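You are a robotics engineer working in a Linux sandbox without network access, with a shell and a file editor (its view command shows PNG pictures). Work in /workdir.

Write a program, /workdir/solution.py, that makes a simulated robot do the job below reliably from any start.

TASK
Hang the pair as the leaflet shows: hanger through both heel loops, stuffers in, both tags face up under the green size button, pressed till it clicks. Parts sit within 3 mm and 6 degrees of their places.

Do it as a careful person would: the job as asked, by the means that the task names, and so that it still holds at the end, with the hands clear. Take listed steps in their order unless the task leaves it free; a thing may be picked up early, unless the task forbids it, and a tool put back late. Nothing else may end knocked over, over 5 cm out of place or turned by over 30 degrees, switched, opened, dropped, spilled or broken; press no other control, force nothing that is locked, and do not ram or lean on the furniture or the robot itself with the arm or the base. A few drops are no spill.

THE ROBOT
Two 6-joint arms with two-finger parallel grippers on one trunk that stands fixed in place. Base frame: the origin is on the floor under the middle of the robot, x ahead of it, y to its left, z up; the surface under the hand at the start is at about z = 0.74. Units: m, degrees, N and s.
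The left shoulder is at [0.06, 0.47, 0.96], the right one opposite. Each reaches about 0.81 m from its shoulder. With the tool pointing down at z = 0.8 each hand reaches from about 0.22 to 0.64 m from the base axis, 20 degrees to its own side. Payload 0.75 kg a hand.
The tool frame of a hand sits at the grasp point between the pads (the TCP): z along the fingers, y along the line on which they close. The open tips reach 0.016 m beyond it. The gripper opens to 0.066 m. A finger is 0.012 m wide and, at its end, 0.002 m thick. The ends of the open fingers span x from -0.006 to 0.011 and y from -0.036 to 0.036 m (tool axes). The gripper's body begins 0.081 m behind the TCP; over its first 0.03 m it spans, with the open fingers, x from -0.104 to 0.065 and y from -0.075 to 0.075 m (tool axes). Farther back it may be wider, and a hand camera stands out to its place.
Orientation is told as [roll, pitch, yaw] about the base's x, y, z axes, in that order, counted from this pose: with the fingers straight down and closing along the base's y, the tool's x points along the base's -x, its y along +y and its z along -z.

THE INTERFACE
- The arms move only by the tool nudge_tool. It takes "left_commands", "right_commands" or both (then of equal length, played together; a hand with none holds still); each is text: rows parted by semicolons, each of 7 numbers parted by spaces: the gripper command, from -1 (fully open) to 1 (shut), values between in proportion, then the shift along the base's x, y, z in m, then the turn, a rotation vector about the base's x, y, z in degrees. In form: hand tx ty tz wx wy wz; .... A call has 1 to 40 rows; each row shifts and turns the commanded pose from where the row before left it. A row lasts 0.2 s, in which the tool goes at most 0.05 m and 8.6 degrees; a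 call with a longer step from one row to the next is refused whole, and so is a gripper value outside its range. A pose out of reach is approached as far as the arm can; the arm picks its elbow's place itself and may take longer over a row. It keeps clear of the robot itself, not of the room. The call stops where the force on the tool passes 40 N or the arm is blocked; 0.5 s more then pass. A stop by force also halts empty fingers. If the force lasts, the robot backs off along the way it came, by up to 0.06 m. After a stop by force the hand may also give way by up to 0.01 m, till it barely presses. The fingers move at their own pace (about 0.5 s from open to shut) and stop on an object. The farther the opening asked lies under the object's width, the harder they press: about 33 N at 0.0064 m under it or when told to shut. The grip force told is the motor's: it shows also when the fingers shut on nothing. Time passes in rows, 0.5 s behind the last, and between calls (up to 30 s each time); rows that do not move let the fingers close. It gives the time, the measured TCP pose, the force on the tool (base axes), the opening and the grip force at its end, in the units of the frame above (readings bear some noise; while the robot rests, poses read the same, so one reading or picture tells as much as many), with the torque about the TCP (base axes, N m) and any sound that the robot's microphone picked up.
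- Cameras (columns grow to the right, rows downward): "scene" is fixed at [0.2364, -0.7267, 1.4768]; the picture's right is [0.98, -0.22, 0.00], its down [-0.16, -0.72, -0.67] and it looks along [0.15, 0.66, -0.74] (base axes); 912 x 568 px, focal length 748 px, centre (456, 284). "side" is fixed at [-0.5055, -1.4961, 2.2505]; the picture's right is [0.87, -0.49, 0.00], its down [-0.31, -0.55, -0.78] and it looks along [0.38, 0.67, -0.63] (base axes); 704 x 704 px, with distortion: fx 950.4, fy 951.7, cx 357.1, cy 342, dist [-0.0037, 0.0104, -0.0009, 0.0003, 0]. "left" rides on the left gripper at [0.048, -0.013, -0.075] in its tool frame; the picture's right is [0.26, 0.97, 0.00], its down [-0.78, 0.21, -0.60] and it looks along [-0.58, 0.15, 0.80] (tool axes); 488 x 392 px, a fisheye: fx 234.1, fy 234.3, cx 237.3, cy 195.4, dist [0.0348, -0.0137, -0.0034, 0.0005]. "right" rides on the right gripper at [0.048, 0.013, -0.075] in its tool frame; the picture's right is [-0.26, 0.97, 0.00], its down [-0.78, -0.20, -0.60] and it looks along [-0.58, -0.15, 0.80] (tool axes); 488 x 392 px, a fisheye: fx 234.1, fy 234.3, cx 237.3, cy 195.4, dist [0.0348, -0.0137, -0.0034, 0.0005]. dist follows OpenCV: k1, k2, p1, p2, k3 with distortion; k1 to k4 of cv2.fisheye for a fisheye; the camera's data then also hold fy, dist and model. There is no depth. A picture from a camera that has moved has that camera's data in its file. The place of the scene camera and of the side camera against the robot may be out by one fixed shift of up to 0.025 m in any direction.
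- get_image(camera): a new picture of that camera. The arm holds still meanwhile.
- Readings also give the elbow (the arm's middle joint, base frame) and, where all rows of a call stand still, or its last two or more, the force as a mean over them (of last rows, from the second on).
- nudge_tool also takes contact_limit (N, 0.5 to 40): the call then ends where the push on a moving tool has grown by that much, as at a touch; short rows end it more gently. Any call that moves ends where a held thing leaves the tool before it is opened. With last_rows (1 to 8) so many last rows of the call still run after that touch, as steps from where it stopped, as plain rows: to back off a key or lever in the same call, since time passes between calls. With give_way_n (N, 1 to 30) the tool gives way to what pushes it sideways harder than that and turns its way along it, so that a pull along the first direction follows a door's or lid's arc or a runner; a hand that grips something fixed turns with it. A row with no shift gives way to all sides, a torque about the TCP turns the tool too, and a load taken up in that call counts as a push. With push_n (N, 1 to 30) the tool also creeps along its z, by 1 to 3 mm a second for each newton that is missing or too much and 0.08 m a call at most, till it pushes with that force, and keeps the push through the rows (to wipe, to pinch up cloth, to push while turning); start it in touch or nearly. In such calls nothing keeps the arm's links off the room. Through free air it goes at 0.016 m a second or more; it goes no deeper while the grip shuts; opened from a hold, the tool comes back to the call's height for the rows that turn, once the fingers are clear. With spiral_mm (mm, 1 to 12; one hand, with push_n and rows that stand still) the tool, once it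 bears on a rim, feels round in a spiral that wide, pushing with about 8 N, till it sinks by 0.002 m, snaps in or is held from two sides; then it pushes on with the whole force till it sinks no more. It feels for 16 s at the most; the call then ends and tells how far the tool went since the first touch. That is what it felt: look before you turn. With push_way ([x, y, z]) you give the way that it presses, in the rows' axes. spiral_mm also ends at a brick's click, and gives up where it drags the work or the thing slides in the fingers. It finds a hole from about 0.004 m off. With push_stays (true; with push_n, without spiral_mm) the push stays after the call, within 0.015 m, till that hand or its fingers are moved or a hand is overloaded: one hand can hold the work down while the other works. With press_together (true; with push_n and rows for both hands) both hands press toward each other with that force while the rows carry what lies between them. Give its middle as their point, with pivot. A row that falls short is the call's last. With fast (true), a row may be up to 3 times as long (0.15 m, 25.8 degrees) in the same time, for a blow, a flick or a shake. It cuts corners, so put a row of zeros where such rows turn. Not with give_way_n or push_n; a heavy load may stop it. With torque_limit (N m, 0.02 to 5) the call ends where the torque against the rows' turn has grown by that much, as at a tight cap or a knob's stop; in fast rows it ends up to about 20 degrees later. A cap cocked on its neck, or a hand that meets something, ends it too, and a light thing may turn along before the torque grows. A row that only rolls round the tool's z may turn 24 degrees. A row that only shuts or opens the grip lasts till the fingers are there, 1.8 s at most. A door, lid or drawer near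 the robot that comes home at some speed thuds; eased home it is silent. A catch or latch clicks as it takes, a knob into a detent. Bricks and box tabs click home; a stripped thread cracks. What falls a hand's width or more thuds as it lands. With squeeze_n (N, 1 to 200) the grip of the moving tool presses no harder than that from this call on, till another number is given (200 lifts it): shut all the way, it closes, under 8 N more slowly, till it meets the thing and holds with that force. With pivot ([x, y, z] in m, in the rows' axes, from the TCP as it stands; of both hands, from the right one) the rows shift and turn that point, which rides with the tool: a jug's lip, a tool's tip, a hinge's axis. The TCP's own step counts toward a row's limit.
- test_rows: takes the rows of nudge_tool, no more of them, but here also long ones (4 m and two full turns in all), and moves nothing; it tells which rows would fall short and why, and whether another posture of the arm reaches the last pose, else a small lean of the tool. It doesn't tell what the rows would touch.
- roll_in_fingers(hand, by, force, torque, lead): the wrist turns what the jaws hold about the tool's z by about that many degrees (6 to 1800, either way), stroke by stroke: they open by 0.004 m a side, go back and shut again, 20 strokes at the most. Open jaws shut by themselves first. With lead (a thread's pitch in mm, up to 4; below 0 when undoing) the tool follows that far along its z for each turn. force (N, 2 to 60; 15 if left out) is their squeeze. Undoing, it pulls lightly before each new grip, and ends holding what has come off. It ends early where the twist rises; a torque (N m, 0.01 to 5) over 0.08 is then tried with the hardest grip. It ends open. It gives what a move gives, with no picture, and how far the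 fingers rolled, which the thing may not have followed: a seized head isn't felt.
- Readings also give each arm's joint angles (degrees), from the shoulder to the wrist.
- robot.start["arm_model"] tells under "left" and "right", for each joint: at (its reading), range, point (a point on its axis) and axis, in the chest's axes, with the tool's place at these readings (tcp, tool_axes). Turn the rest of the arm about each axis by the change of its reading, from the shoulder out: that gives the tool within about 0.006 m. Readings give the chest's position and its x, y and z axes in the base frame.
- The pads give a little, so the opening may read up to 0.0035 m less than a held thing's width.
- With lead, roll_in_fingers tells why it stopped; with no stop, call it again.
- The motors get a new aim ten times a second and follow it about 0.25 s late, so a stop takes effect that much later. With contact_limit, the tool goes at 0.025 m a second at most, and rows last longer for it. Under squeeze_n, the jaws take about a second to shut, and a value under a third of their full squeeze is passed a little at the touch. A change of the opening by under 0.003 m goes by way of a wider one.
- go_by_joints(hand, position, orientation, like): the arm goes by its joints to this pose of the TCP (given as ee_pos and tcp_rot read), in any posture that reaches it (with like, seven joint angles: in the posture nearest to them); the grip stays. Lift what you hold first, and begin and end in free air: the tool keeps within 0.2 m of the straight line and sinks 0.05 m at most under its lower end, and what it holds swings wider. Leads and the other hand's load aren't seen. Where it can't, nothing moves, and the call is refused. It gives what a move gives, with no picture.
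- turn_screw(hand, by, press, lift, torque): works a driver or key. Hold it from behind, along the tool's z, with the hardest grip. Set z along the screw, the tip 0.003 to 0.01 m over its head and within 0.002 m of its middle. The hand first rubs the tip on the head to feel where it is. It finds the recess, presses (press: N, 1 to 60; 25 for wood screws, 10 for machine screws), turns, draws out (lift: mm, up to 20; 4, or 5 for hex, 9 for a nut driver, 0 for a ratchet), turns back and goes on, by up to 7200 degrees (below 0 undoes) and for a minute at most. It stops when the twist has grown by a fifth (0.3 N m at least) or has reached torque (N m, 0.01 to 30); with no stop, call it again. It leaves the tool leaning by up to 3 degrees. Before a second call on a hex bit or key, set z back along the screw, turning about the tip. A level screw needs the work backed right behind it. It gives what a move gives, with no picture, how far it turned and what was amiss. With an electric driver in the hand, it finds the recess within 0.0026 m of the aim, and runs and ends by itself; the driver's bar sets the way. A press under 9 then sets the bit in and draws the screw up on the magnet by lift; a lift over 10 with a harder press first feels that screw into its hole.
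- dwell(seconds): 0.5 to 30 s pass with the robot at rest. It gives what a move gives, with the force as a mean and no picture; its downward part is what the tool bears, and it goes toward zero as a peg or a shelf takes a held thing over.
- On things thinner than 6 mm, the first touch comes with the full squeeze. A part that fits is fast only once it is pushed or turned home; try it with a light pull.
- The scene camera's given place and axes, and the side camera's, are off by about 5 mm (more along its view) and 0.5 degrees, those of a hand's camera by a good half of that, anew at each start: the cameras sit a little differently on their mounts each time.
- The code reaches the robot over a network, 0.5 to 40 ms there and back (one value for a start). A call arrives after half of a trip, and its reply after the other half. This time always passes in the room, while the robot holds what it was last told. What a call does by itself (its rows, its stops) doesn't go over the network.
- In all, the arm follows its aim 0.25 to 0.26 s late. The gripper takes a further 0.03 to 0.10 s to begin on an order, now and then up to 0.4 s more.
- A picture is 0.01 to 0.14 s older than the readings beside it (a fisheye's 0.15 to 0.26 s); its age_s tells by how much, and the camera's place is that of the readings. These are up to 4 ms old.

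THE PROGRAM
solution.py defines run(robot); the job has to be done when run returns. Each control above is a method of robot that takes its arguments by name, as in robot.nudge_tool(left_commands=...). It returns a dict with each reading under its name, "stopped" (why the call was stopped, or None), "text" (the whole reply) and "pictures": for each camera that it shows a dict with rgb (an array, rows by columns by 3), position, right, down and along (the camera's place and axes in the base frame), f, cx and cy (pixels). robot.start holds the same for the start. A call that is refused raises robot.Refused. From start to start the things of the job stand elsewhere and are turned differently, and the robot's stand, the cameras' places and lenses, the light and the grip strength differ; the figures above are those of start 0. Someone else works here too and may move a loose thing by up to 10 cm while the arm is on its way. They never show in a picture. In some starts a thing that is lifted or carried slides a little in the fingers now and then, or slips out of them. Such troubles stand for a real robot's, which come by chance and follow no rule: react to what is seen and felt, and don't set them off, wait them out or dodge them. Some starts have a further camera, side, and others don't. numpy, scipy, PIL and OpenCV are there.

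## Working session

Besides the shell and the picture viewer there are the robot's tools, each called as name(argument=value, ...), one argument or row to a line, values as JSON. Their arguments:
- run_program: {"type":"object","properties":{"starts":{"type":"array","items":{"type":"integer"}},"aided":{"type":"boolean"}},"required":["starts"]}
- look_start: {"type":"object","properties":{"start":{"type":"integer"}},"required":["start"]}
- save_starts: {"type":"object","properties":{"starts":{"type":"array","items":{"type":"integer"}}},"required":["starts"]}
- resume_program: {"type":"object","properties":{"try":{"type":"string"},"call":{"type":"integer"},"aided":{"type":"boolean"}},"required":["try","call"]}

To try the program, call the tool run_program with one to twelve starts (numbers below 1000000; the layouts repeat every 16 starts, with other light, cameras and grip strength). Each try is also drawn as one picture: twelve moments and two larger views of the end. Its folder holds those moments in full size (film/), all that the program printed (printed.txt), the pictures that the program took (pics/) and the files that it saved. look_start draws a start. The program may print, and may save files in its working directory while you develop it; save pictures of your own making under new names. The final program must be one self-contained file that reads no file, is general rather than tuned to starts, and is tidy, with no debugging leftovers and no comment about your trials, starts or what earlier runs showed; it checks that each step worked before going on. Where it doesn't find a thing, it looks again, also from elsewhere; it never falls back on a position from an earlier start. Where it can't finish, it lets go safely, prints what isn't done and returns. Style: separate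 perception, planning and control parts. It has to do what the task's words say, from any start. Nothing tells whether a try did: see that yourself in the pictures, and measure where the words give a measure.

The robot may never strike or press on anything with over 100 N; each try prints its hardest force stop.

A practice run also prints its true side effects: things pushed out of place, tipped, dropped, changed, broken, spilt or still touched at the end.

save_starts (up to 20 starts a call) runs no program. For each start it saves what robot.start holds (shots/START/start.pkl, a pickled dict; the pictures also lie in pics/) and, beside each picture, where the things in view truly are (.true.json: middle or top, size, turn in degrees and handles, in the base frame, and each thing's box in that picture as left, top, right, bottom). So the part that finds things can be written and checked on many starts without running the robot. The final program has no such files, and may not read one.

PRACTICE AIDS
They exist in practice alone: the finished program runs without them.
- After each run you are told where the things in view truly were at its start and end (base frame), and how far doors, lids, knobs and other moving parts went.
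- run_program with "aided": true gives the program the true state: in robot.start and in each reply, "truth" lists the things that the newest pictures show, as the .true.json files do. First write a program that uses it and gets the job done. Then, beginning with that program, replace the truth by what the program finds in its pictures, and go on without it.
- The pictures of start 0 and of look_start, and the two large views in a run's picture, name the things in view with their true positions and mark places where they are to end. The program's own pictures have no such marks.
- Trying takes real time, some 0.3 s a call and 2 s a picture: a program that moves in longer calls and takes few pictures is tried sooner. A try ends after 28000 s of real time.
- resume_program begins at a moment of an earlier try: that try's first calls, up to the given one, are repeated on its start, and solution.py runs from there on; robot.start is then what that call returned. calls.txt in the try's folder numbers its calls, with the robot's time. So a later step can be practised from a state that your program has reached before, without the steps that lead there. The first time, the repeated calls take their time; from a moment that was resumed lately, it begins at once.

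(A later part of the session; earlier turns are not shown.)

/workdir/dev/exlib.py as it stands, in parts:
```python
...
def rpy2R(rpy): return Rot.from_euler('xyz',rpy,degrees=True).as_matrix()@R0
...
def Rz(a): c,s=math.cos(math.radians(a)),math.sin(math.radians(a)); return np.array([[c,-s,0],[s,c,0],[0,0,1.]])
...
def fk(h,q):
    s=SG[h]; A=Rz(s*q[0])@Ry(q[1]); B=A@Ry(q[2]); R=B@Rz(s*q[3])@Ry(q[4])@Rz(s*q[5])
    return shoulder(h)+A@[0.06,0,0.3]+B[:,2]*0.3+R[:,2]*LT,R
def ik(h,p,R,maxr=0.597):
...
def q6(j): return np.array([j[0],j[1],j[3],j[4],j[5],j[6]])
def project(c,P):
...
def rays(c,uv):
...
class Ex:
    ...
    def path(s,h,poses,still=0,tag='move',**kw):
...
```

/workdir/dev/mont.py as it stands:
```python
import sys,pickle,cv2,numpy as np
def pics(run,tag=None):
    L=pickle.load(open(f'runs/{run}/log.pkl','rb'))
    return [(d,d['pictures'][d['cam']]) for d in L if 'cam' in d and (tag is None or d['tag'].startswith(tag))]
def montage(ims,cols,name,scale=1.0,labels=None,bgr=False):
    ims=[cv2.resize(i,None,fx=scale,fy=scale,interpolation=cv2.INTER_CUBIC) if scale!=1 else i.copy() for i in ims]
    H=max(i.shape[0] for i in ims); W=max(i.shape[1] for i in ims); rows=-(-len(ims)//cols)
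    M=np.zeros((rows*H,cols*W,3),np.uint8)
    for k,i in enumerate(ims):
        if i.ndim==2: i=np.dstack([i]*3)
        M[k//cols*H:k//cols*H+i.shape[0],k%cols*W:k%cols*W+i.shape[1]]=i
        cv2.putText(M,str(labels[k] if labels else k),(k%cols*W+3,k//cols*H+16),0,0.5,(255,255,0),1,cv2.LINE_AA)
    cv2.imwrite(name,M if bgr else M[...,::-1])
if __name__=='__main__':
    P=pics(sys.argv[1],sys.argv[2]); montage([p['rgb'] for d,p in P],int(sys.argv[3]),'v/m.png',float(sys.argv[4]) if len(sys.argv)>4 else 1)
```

```bash
cd /workdir; python3 - <<'EOF'
import sys; sys.path.insert(0,'dev')
from exlib import *
L=pickle.load(open('runs/006_start1/log.pkl','rb'))
np.set_printoptions(precision=2,suppress=True,linewidth=200)
rows=[]
for d in L:
    if d.get('hand')!='right': continue
    qc=ik('right',*d['cmd']['right']); qm=ik('right',np.array(d['right_ee_pos']),rpy2R(d['right_tcp_rot']))
    rows.append((d['tag'],qc,qm,q6(d['right_joint angles']),d['right_contact_force'],d['right_moment']))
Qc=np.array([r[1] for r in rows]); Qm=np.array([r[2] for r in rows]); Qj=np.array([r[3] for r in rows])
print((Qm-Qj).mean(0),(Qm-Qj).std(0))
# joint torque from the wrench
def jac(h,q):
    p,R=fk(h,q); J=np.zeros((6,6))
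    for i in range(6):
        dq=q.copy(); dq[i]+=0.01; p2,R2=fk(h,dq); J[:3,i]=(p2-p)/np.radians(0.01); J[3:,i]=Rot.from_matrix(R2@R.T).as_rotvec()/np.radians(0.01)
    return J
T=np.array([jac('right',r[2]).T@np.r_[r[4],r[5]] for r in rows])
E=Qm-Qc
for i in range(6):
    A=np.c_[np.radians(E[:,i]),np.ones(len(E))]; s=np.linalg.lstsq(A,T[:,i],rcond=None)[0]
    print(i,'kp,off',s,'res',(A@s-T[:,i]).std(),'err range',E[:,i].min(),E[:,i].max(),'T range',T[:,i].min(),T[:,i].max())
W,H=1500,1000; im=np.full((H,W,3),255,np.uint8)
for i in range(6):
    y0=H*(i+.5)/6; c=Qc[:,i].mean(); s=75/max(np.abs(Qc[:,i]-c).max(),np.abs(Qm[:,i]-c).max())
    for Q,col in ((Qc,(255,0,0)),(Qm,(0,0,255))):
        pts=np.c_[np.arange(len(Q))*W/len(Q),y0-(Q[:,i]-c)*s]
        cv2.polylines(im,[(pts*16).astype(np.int32)],False,col,1,cv2.LINE_AA,4)
    cv2.putText(im,'j%d +-%.1f deg'%(i,75/s),(5,int(y0-60)),0,0.5,(0,0,0))
cv2.imwrite('v/m.png',im)
EOF
```

```text
[ 0.   -0.1   0.15  0.   -0.08  0.05] [0.04 0.04 0.06 0.04 0.06 0.05]
0 kp,off [94.65  0.14] res 0.29640235009273685 err range -0.3252520100116669 0.21452456045774682 T range -1.1037235250910729 0.9956730292577447
1 kp,off [-27.26   0.57] res 1.9469852496148212 err range -1.1234728567835788 1.8489933332722828 T range -3.325353328124622 3.6363413418437687
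2 kp,off [469.95  -5.9 ] res 2.1818153299336753 err range -0.14307050543396826 1.9257793032630701 T range -6.3616614189362695 6.764767599213283
3 kp,off [-7.35  0.06] res 0.14870423187070442 err range -0.18321867014643894 0.6441947789922099 T range -0.44445549381531685 0.40969219038470367
4 kp,off [-313.47   -1.74] res 2.196858096058235 err range -1.143417484233325 0.16375166757219972 T range -4.463791365757633 4.302350401936951
5 kp,off [4.78 0.01] res 0.02758657247636311 err range -0.697542253588459 0.7836957908138515 T range -0.08993002350935182 0.09139084710757034
```

View /workdir/v/m.png

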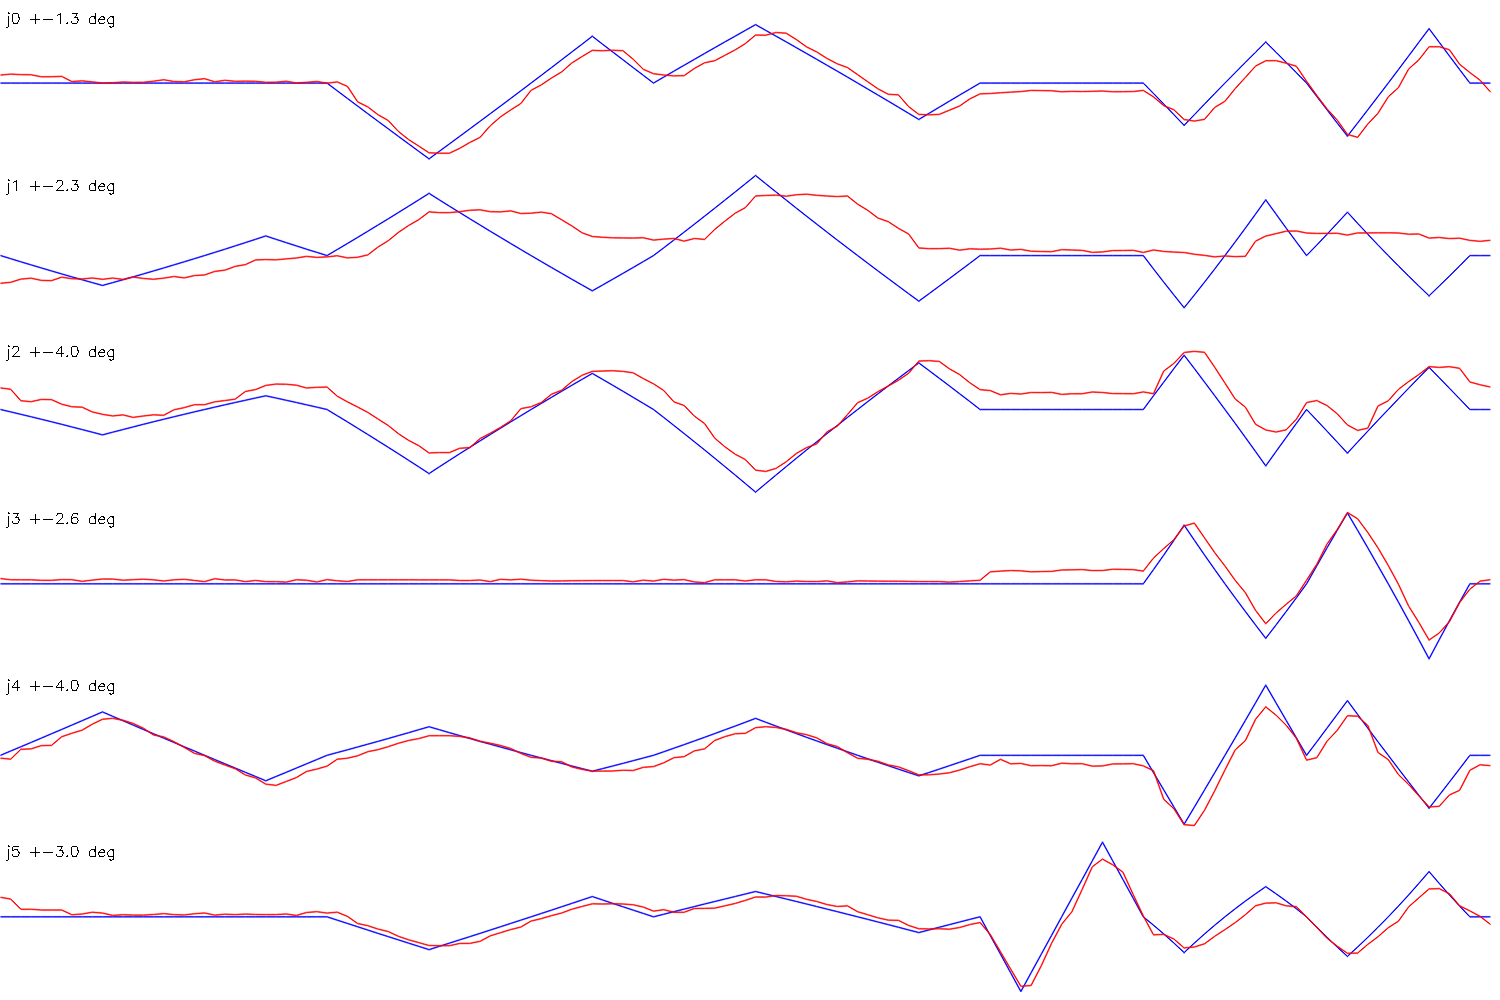

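```bash
cd /workdir; python3 - <<'EOF'
import sys; sys.path.insert(0,'dev')
from mont import *
P=pics('006_start4')
print([(i,d['tag']) for i,(d,p) in enumerate(P)])
montage([p['rgb'][:300,40:440] for d,p in P[:20]],5,'v/m2.png',1.0)
from exlib import *
L=pickle.load(open('runs/006_start1/log.pkl','rb'))
np.set_printoptions(precision=2,suppress=True,linewidth=200)
def jac(h,q):
    p,R=fk(h,q); J=np.zeros((6,6))
    for i in range(6):
        dq=q.copy(); dq[i]+=0.01; p2,R2=fk(h,dq); J[:3,i]=(p2-p)/np.radians(0.01); J[3:,i]=Rot.from_matrix(R2@R.T).as_rotvec()/np.radians(0.01)
    return J
E=[];W=[]
for d in L:
    if d.get('hand')!='right': continue
    qc=ik('right',*d['cmd']['right']); qm=ik('right',np.array(d['right_ee_pos']),rpy2R(d['right_tcp_rot']))
    E.append(qm-qc); W.append(np.r_[d['right_contact_force'],d['right_moment']])
E=np.array(E);W=np.array(W); J=jac('right',qm); print(J)
A=np.c_[E,np.ones(len(E))]; S=np.linalg.lstsq(A,W,rcond=None)[0]; print(S.T); print((A@S-W).std(0))
print('J^T S'); print(J.T@S.T)
EOF
```

```text
[(0, 'shoeA'), (1, 'shoeA'), (2, 'shoeA'), (3, 'shoeA'), (4, 'shoeA'), (5, 'shoeA'), (6, 'shoeA'), (7, 'shoeA'), (8, 'shoeA'), (9, 'shoeA'), (10, 'shoeA'), (11, 'heelA'), (12, 'heelA'), (13, 'heelA'), (14, 'heelA'), (15, 'heelA'), (16, 'stuffer'), (17, 'stuffer'), (18, 'stuffer'), (19, 'shoeB'), (20, 'shoeB'), (21, 'shoeB'), (22, 'shoeB'), (23, 'shoeB'), (24, 'shoeB')]
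[[-0.4  -0.06 -0.18 -0.15 -0.12  0.  ]
 [ 0.31 -0.07 -0.24  0.12 -0.16  0.  ]
 [ 0.   -0.5  -0.28  0.    0.    0.  ]
 [-0.   -0.79 -0.79  0.58 -0.79 -0.01]
 [-0.    0.61  0.61  0.74  0.62 -0.01]
 [ 1.   -0.   -0.   -0.34  0.   -1.  ]]
[[  0.37   4.72 -18.56   3.9  -10.86  -1.56   8.24]
 [  9.42   6.02 -23.69   6.33 -14.07  -3.14  10.81]
 [  0.28  -3.52  -8.26   1.75  -3.17  -0.09   4.77]
 [ -0.08   0.     0.43  -0.18  -0.08  -0.01  -0.32]
 [ -0.03  -0.01  -0.28   0.32   0.2    0.02   0.22]
 [ -0.07   0.01   0.01  -0.09   0.    -0.09  -0.  ]]
[2.94 3.77 1.18 0.15 0.1  0.02]
J^T S
[[ 2.68 -0.01  0.06  0.31 -0.03 -0.43  0.06]
 [-0.79  1.06  6.34 -1.2   3.38  0.37 -3.23]
 [-2.33 -1.33 10.83 -2.37  6.41  1.08 -5.03]
 [ 1.   -0.01  0.05  0.32  0.08 -0.09  0.01]
 [-1.48 -1.55  5.46 -1.13  3.72  0.71 -2.31]
 [ 0.07 -0.   -0.01  0.09 -0.    0.09  0.01]]
```

View /workdir/v/m2.png

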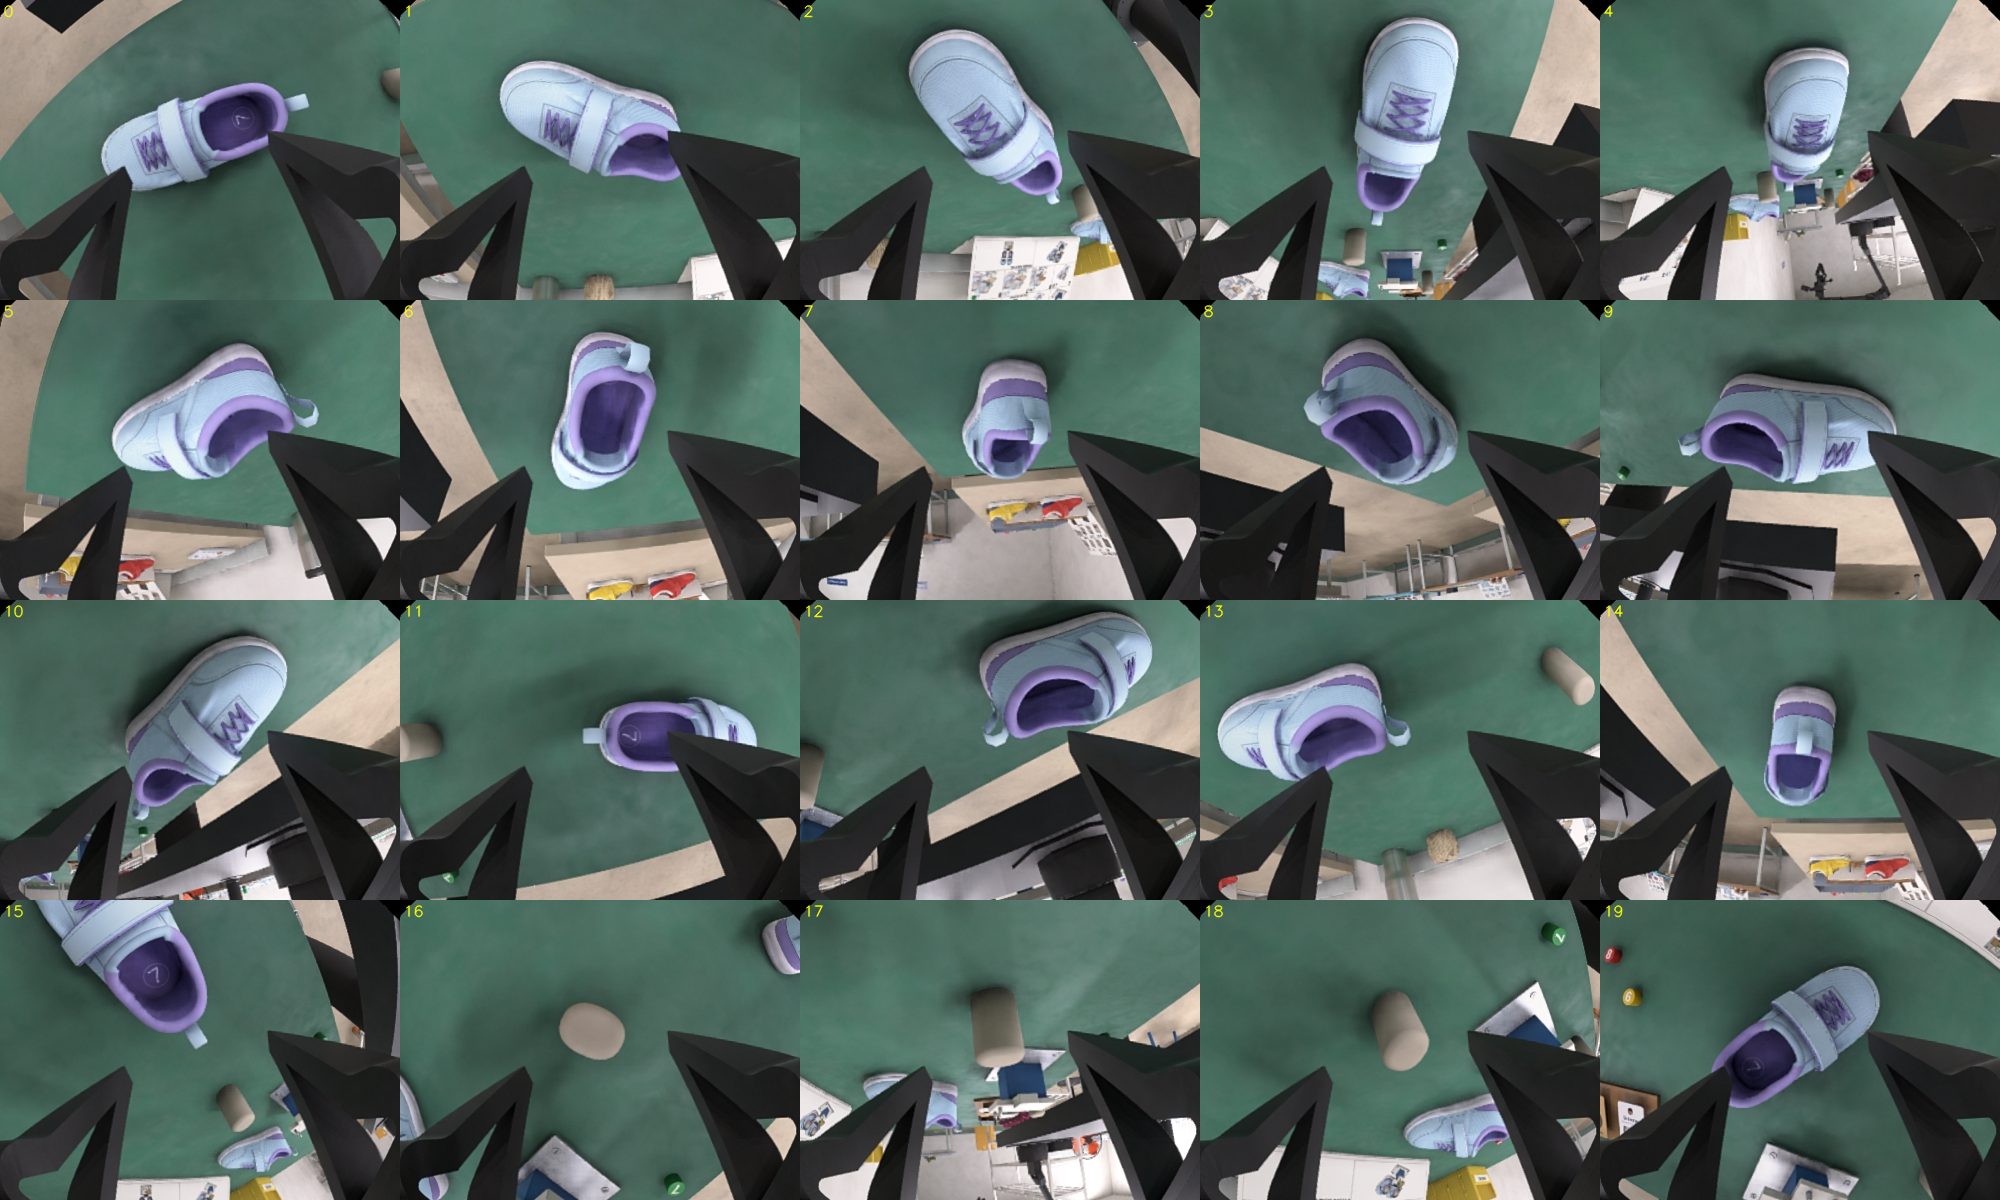

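```bash
cd /workdir; python3 - <<'EOF'
import sys; sys.path.insert(0,'dev')
from mont import *
from exlib import *
P=pics('006_start6')
def virt(c,uv,f,size,up=None):
    d=rays(c,[uv])[0]; up=np.array([0,0,1.]) if up is None else up
    r=np.cross(d,up); r/=np.linalg.norm(r); dn=np.cross(d,r)
    u,v=np.meshgrid(np.arange(size[0])-size[0]/2,np.arange(size[1])-size[1]/2)
    X=np.array(c['position'])+d+u.reshape(-1,1)/f*r+v.reshape(-1,1)/f*dn
    m=project(c,X).reshape(size[1],size[0],2).astype(np.float32)
    return cv2.remap(c['rgb'],m[...,0],m[...,1],cv2.INTER_LANCZOS4)
montage([p['rgb'] for d,p in P],5,'v/m2.png',0.7)
EOF
```

```text
(no output)
```

View /workdir/v/m2.png

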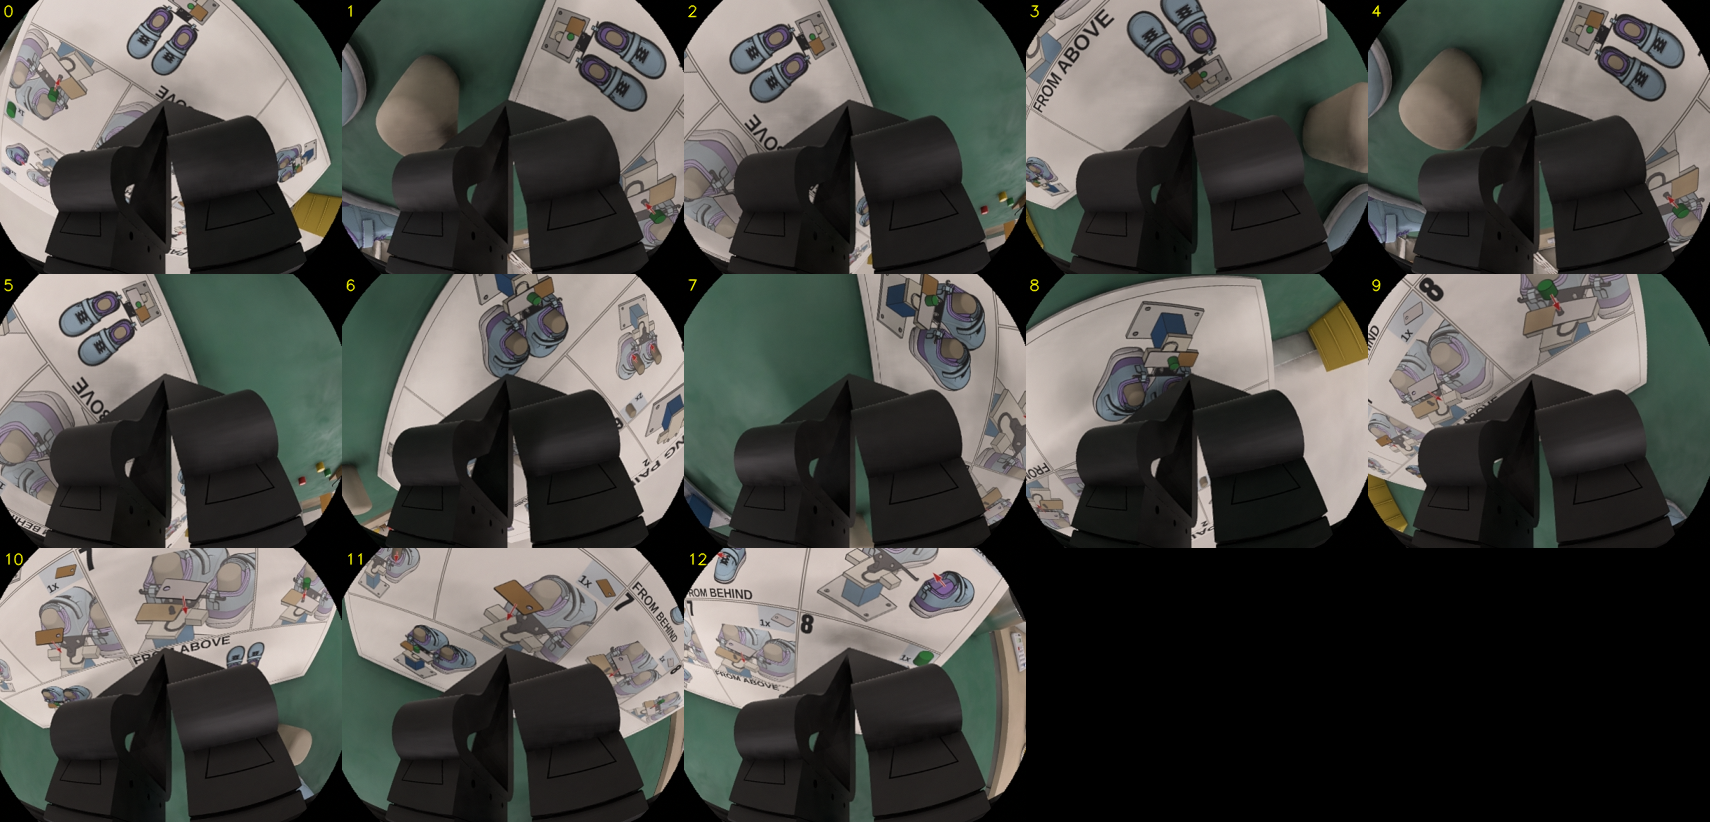

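```bash
cd /workdir; cat > dev/leaf.py <<'EOF'
import sys; sys.path.insert(0,'dev')
from mont import *
from exlib import *
from scipy.optimize import least_squares
def rect(c,o,u,v,W,H,s):
    a,b=np.meshgrid(np.arange(W),np.arange(H))
    X=o+a.reshape(-1,1)*s*u+b.reshape(-1,1)*s*v
    m=project(c,X).reshape(H,W,2).astype(np.float32); return m
def plane(cen,yaw):
    Z=Rz(yaw+90); u=Z@np.array([0,-1,0.]); v=Z@np.array([-0.59,0,-0.807])
    return np.array(cen)-0.23*u-0.18*v,u,v
S=0.0004; W,H=1150,900
d=pickle.load(open('shots/8/start.pkl','rb')); c=d['pictures']['scene']
o,u,v=plane([0.7,-0.082,0.873],-97); m=rect(c,o,u,v,W,H,S); ref=cv2.remap(c['rgb'],m[...,0],m[...,1],cv2.INTER_LANCZOS4)
items=[(p,plane([0.714,-0.053,0.873],-82)) for d,p in pics('004_start0','leaf')]+[(p,plane([0.678,-0.15,0.873],-103)) for d,p in pics('006_start6','leaf')]
sift=cv2.SIFT_create(contrastThreshold=0.01)
g=lambda im:cv2.cvtColor(im,cv2.COLOR_RGB2GRAY)
def hp(x,s): 
    x=x.astype(np.float32); return cv2.GaussianBlur(x,(0,0),s)/(cv2.GaussianBlur(x,(0,0),15)+5)
fing={}
for key,run in (('a','004_start0'),('b','006_start6')):
    for cam in ('left','right'):
        A=[g(p['rgb']) for d,p in pics(run,'leaf') if d['cam']==cam]
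        if A: fing[key,cam]=cv2.erode((np.sort(A,0)[-2]>75).astype(np.uint8),np.ones((7,7)))
keys=[('a',d['cam']) for d,p in pics('004_start0','leaf')]+[('b','right')]*13
for it in range(2):
    kr,dr=sift.detectAndCompute(g(ref),None); UP=3
    acc=np.zeros((H*UP,W*UP,3),np.float32); wt=np.zeros((H*UP,W*UP),np.float32); poses=[]
    for (c,(o,u,v)),key in zip(items,keys):
        m=rect(c,o,u,v,W,H,S); im=cv2.remap(c['rgb'],m[...,0],m[...,1],cv2.INTER_CUBIC); mk=cv2.remap(fing[key],m[...,0],m[...,1],cv2.INTER_NEAREST)
        k,de=sift.detectAndCompute(cv2.GaussianBlur(g(im),(0,0),1.5 if it==0 else .5),mk)
        M=[a for a,b in cv2.BFMatcher().knnMatch(de,dr,2) if a.distance<0.85*b.distance]
        if len(M)<8: print('few'); continue
        A=np.float32([k[a.queryIdx].pt for a in M]); B=np.float32([kr[a.trainIdx].pt for a in M])
        Hm,inl=cv2.findHomography(B,A,cv2.RANSAC,3); 
        if inl.sum()<10: print('bad',inl.sum()); continue
        try: cc,Hm=cv2.findTransformECC(hp(g(ref),1),hp(g(im),2.0 if it==0 else 1),Hm.astype(np.float32),cv2.MOTION_HOMOGRAPHY,(3,60,1e-6),cv2.erode(mk,np.ones((31,31))),1)
        except Exception as ex: print('ecc fail'); continue
        a,b=np.meshgrid(np.arange(W*UP,dtype=np.float32)/UP,np.arange(H*UP,dtype=np.float32)/UP)
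        t=cv2.perspectiveTransform(np.dstack([a,b]),Hm); mm=cv2.remap(m,t[...,0],t[...,1],cv2.INTER_LINEAR,borderValue=(-99,-99))
        I=cv2.remap(c['rgb'],mm[...,0],mm[...,1],cv2.INTER_LANCZOS4).astype(np.float32); K=cv2.remap(fing[key],mm[...,0],mm[...,1],cv2.INTER_NEAREST,borderValue=0)
        K=K*((mm[...,0]>3)&(mm[...,0]<484)&(mm[...,1]>3))
        sm=cv2.resize(mm,(W//4,H//4),interpolation=cv2.INTER_NEAREST); res=np.abs(np.gradient(sm[...,0],axis=0)*np.gradient(sm[...,1],axis=1)-np.gradient(sm[...,0],axis=1)*np.gradient(sm[...,1],axis=0))/16
        res=cv2.resize(np.minimum(cv2.medianBlur(res,5),2),(W*UP,H*UP))
        small=cv2.resize(I,(W//4,H//4),interpolation=cv2.INTER_AREA); wh=cv2.resize(cv2.GaussianBlur(cv2.dilate(small,np.ones((21,21))),(0,0),5),(W*UP,H*UP))
        w=K*res**4+K*1e-9; acc+=I/(wh+1)*235*w[...,None]; wt+=w; print(key,len(M),inl.sum(),round(cc,2))
    big=np.where(wt[...,None]>0,acc/(wt[...,None]+1e-20),cv2.resize(ref,(W*UP,H*UP))).clip(0,255).astype(np.uint8)
    ref=cv2.warpAffine(cv2.GaussianBlur(big,(0,0),1),np.float32([[1/UP,0,0],[0,1/UP,0]]),(W,H))
cv2.imwrite('v/leaf_big.png',big[...,::-1]); cv2.imwrite('v/m.png',cv2.resize(big,None,fx=.4,fy=.4,interpolation=cv2.INTER_AREA)[...,::-1])
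EOF
python3 dev/leaf.py | tail -24
```

```text
Still running in the background as job /tmp/bash_jobs.1000/5a7ddd9a1634 (pid 1382).
```

View /workdir/v/m.png

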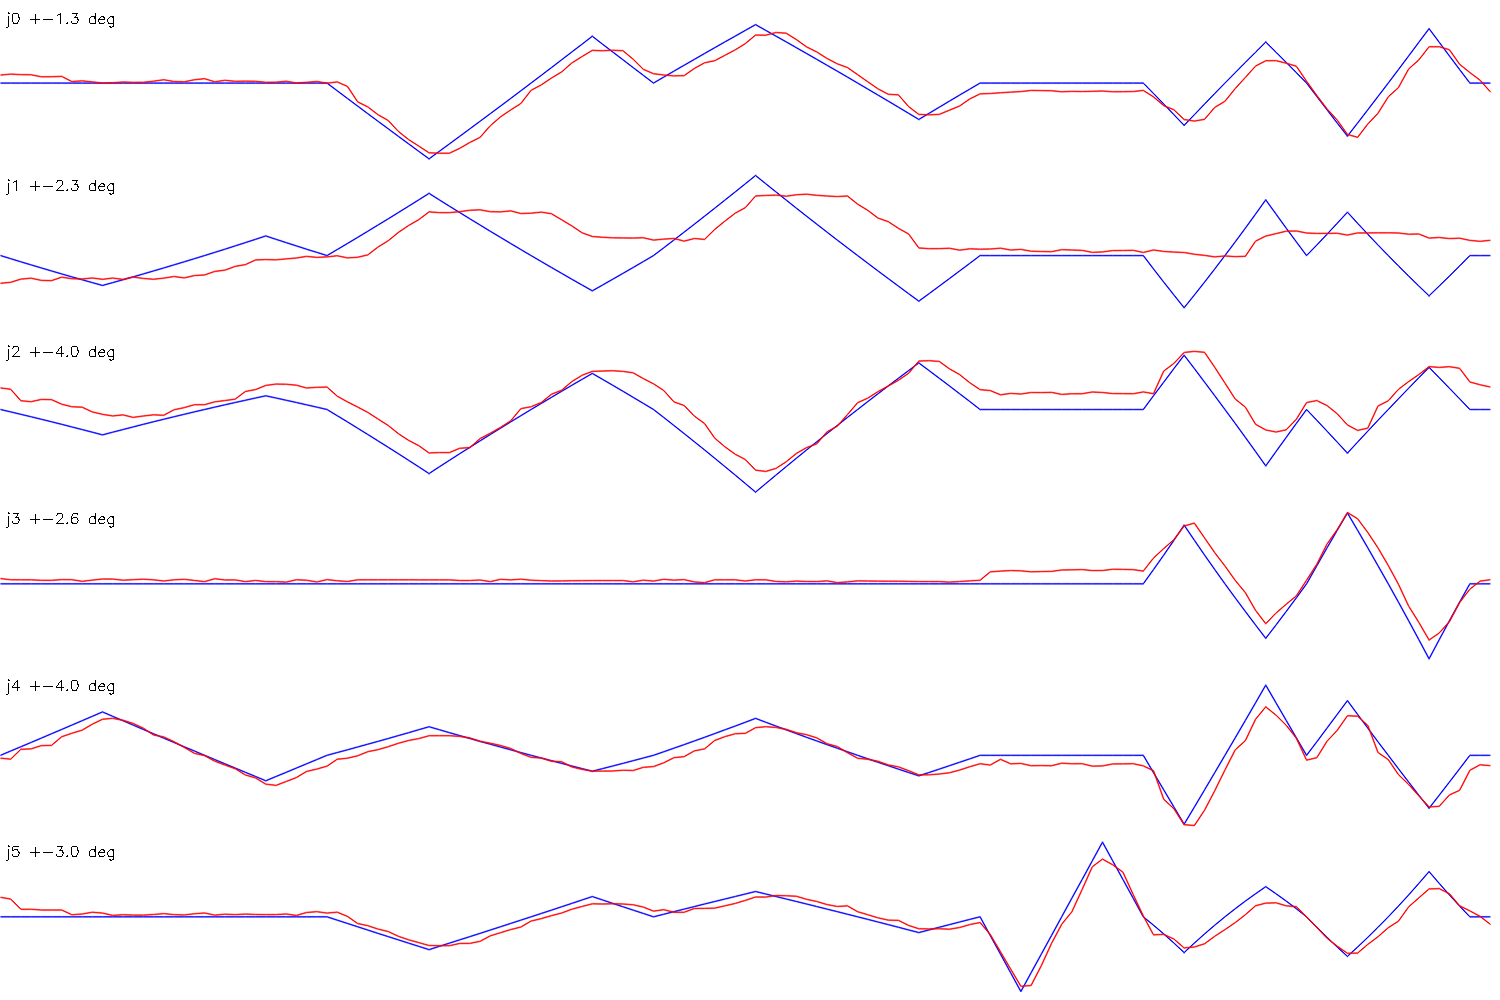

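```bash
cd /workdir; top -bn1 | head -10; cat /sys/fs/cgroup/cpu.max /sys/fs/cgroup/memory.max 2>/dev/null; lscpu | grep -E "Model name|Flags" | cut -c1-300
```

```text
top - 16:24:08 up 31 min,  0 users,  load average: 1.51, 1.15, 0.64
Tasks: 74 total, 1 running, 73 sleep, 0 d-sleep, 0 stopped, 0 zombie
%Cpu(s):  2.4 us,  0.0 sy,  0.0 ni, 97.6 id,  0.0 wa,  0.0 hi,  0.0 si,  0.0 st 
MiB Mem :   3991.8 total,   3381.3 free,    358.3 used,    471.5 buff/cache     
MiB Swap:      0.0 total,      0.0 free,      0.0 used.   3633.4 avail Mem 

  PID USER      PR  NI    VIRT    RES    SHR S  %CPU  %MEM     TIME+ COMMAND
 1530 agent     20   0    8484   5596   3340 R   4.9   0.1   0:00.01 top
    1 root      10 -10   67752  13212   9972 S   0.0   0.3   0:11.49 process_a+
    2 root      20   0       0      0      0 S   0.0   0.0   0:00.00 kthreadd
bash: lscpu: command not found
```

View /workdir/v/m.png

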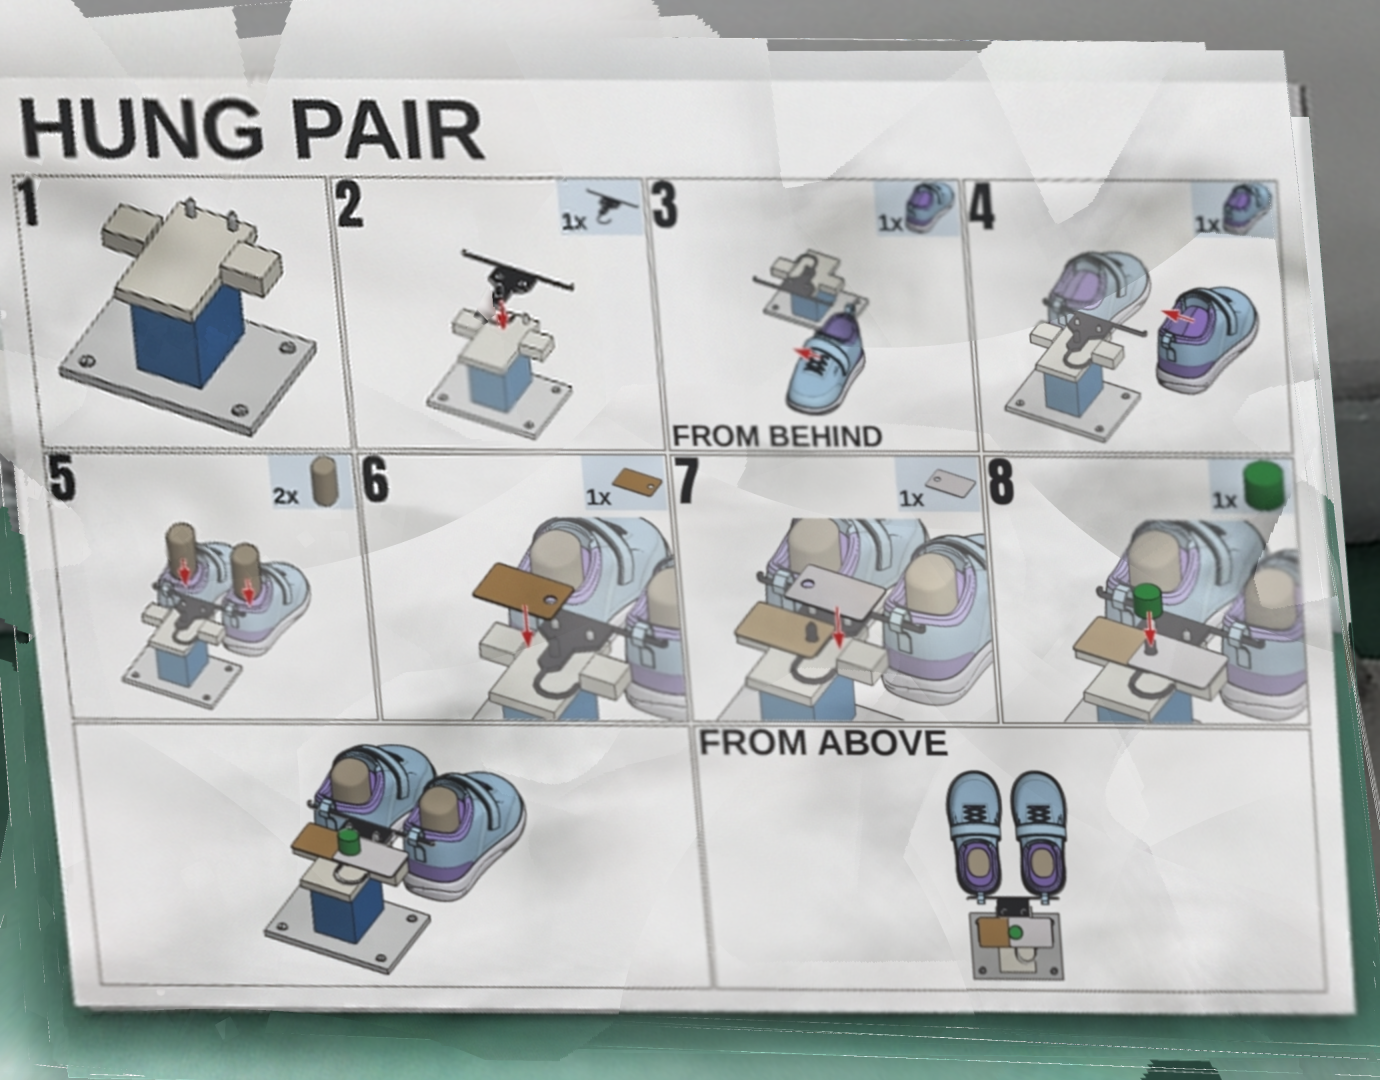

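```bash
cd /workdir; python3 - <<'EOF'
import cv2,numpy as np
im=cv2.imread('v/leaf_big.png')
src=np.float32([[13,177],[1277,181],[1327,992],[101,985]])*2.5
dst=np.float32([[0,0],[4000,0],[4000,2565],[0,2565]])+50
R=cv2.warpPerspective(im,cv2.getPerspectiveTransform(src,dst),(4100,2665),flags=cv2.INTER_CUBIC)
cv2.imwrite('v/leaf_rect.png',R)
a=R[1820:2620,2780:3330]; a=cv2.resize(a,None,fx=1.6,fy=1.6,interpolation=cv2.INTER_CUBIC)
b=R[1780:2600,650:1500]; b=cv2.resize(b,None,fx=1280/820,fy=1280/820,interpolation=cv2.INTER_CUBIC)[:1280,100:1250]
cv2.imwrite('v/m.png',np.hstack([a,b]))
EOF
```

```text
(no output)
```

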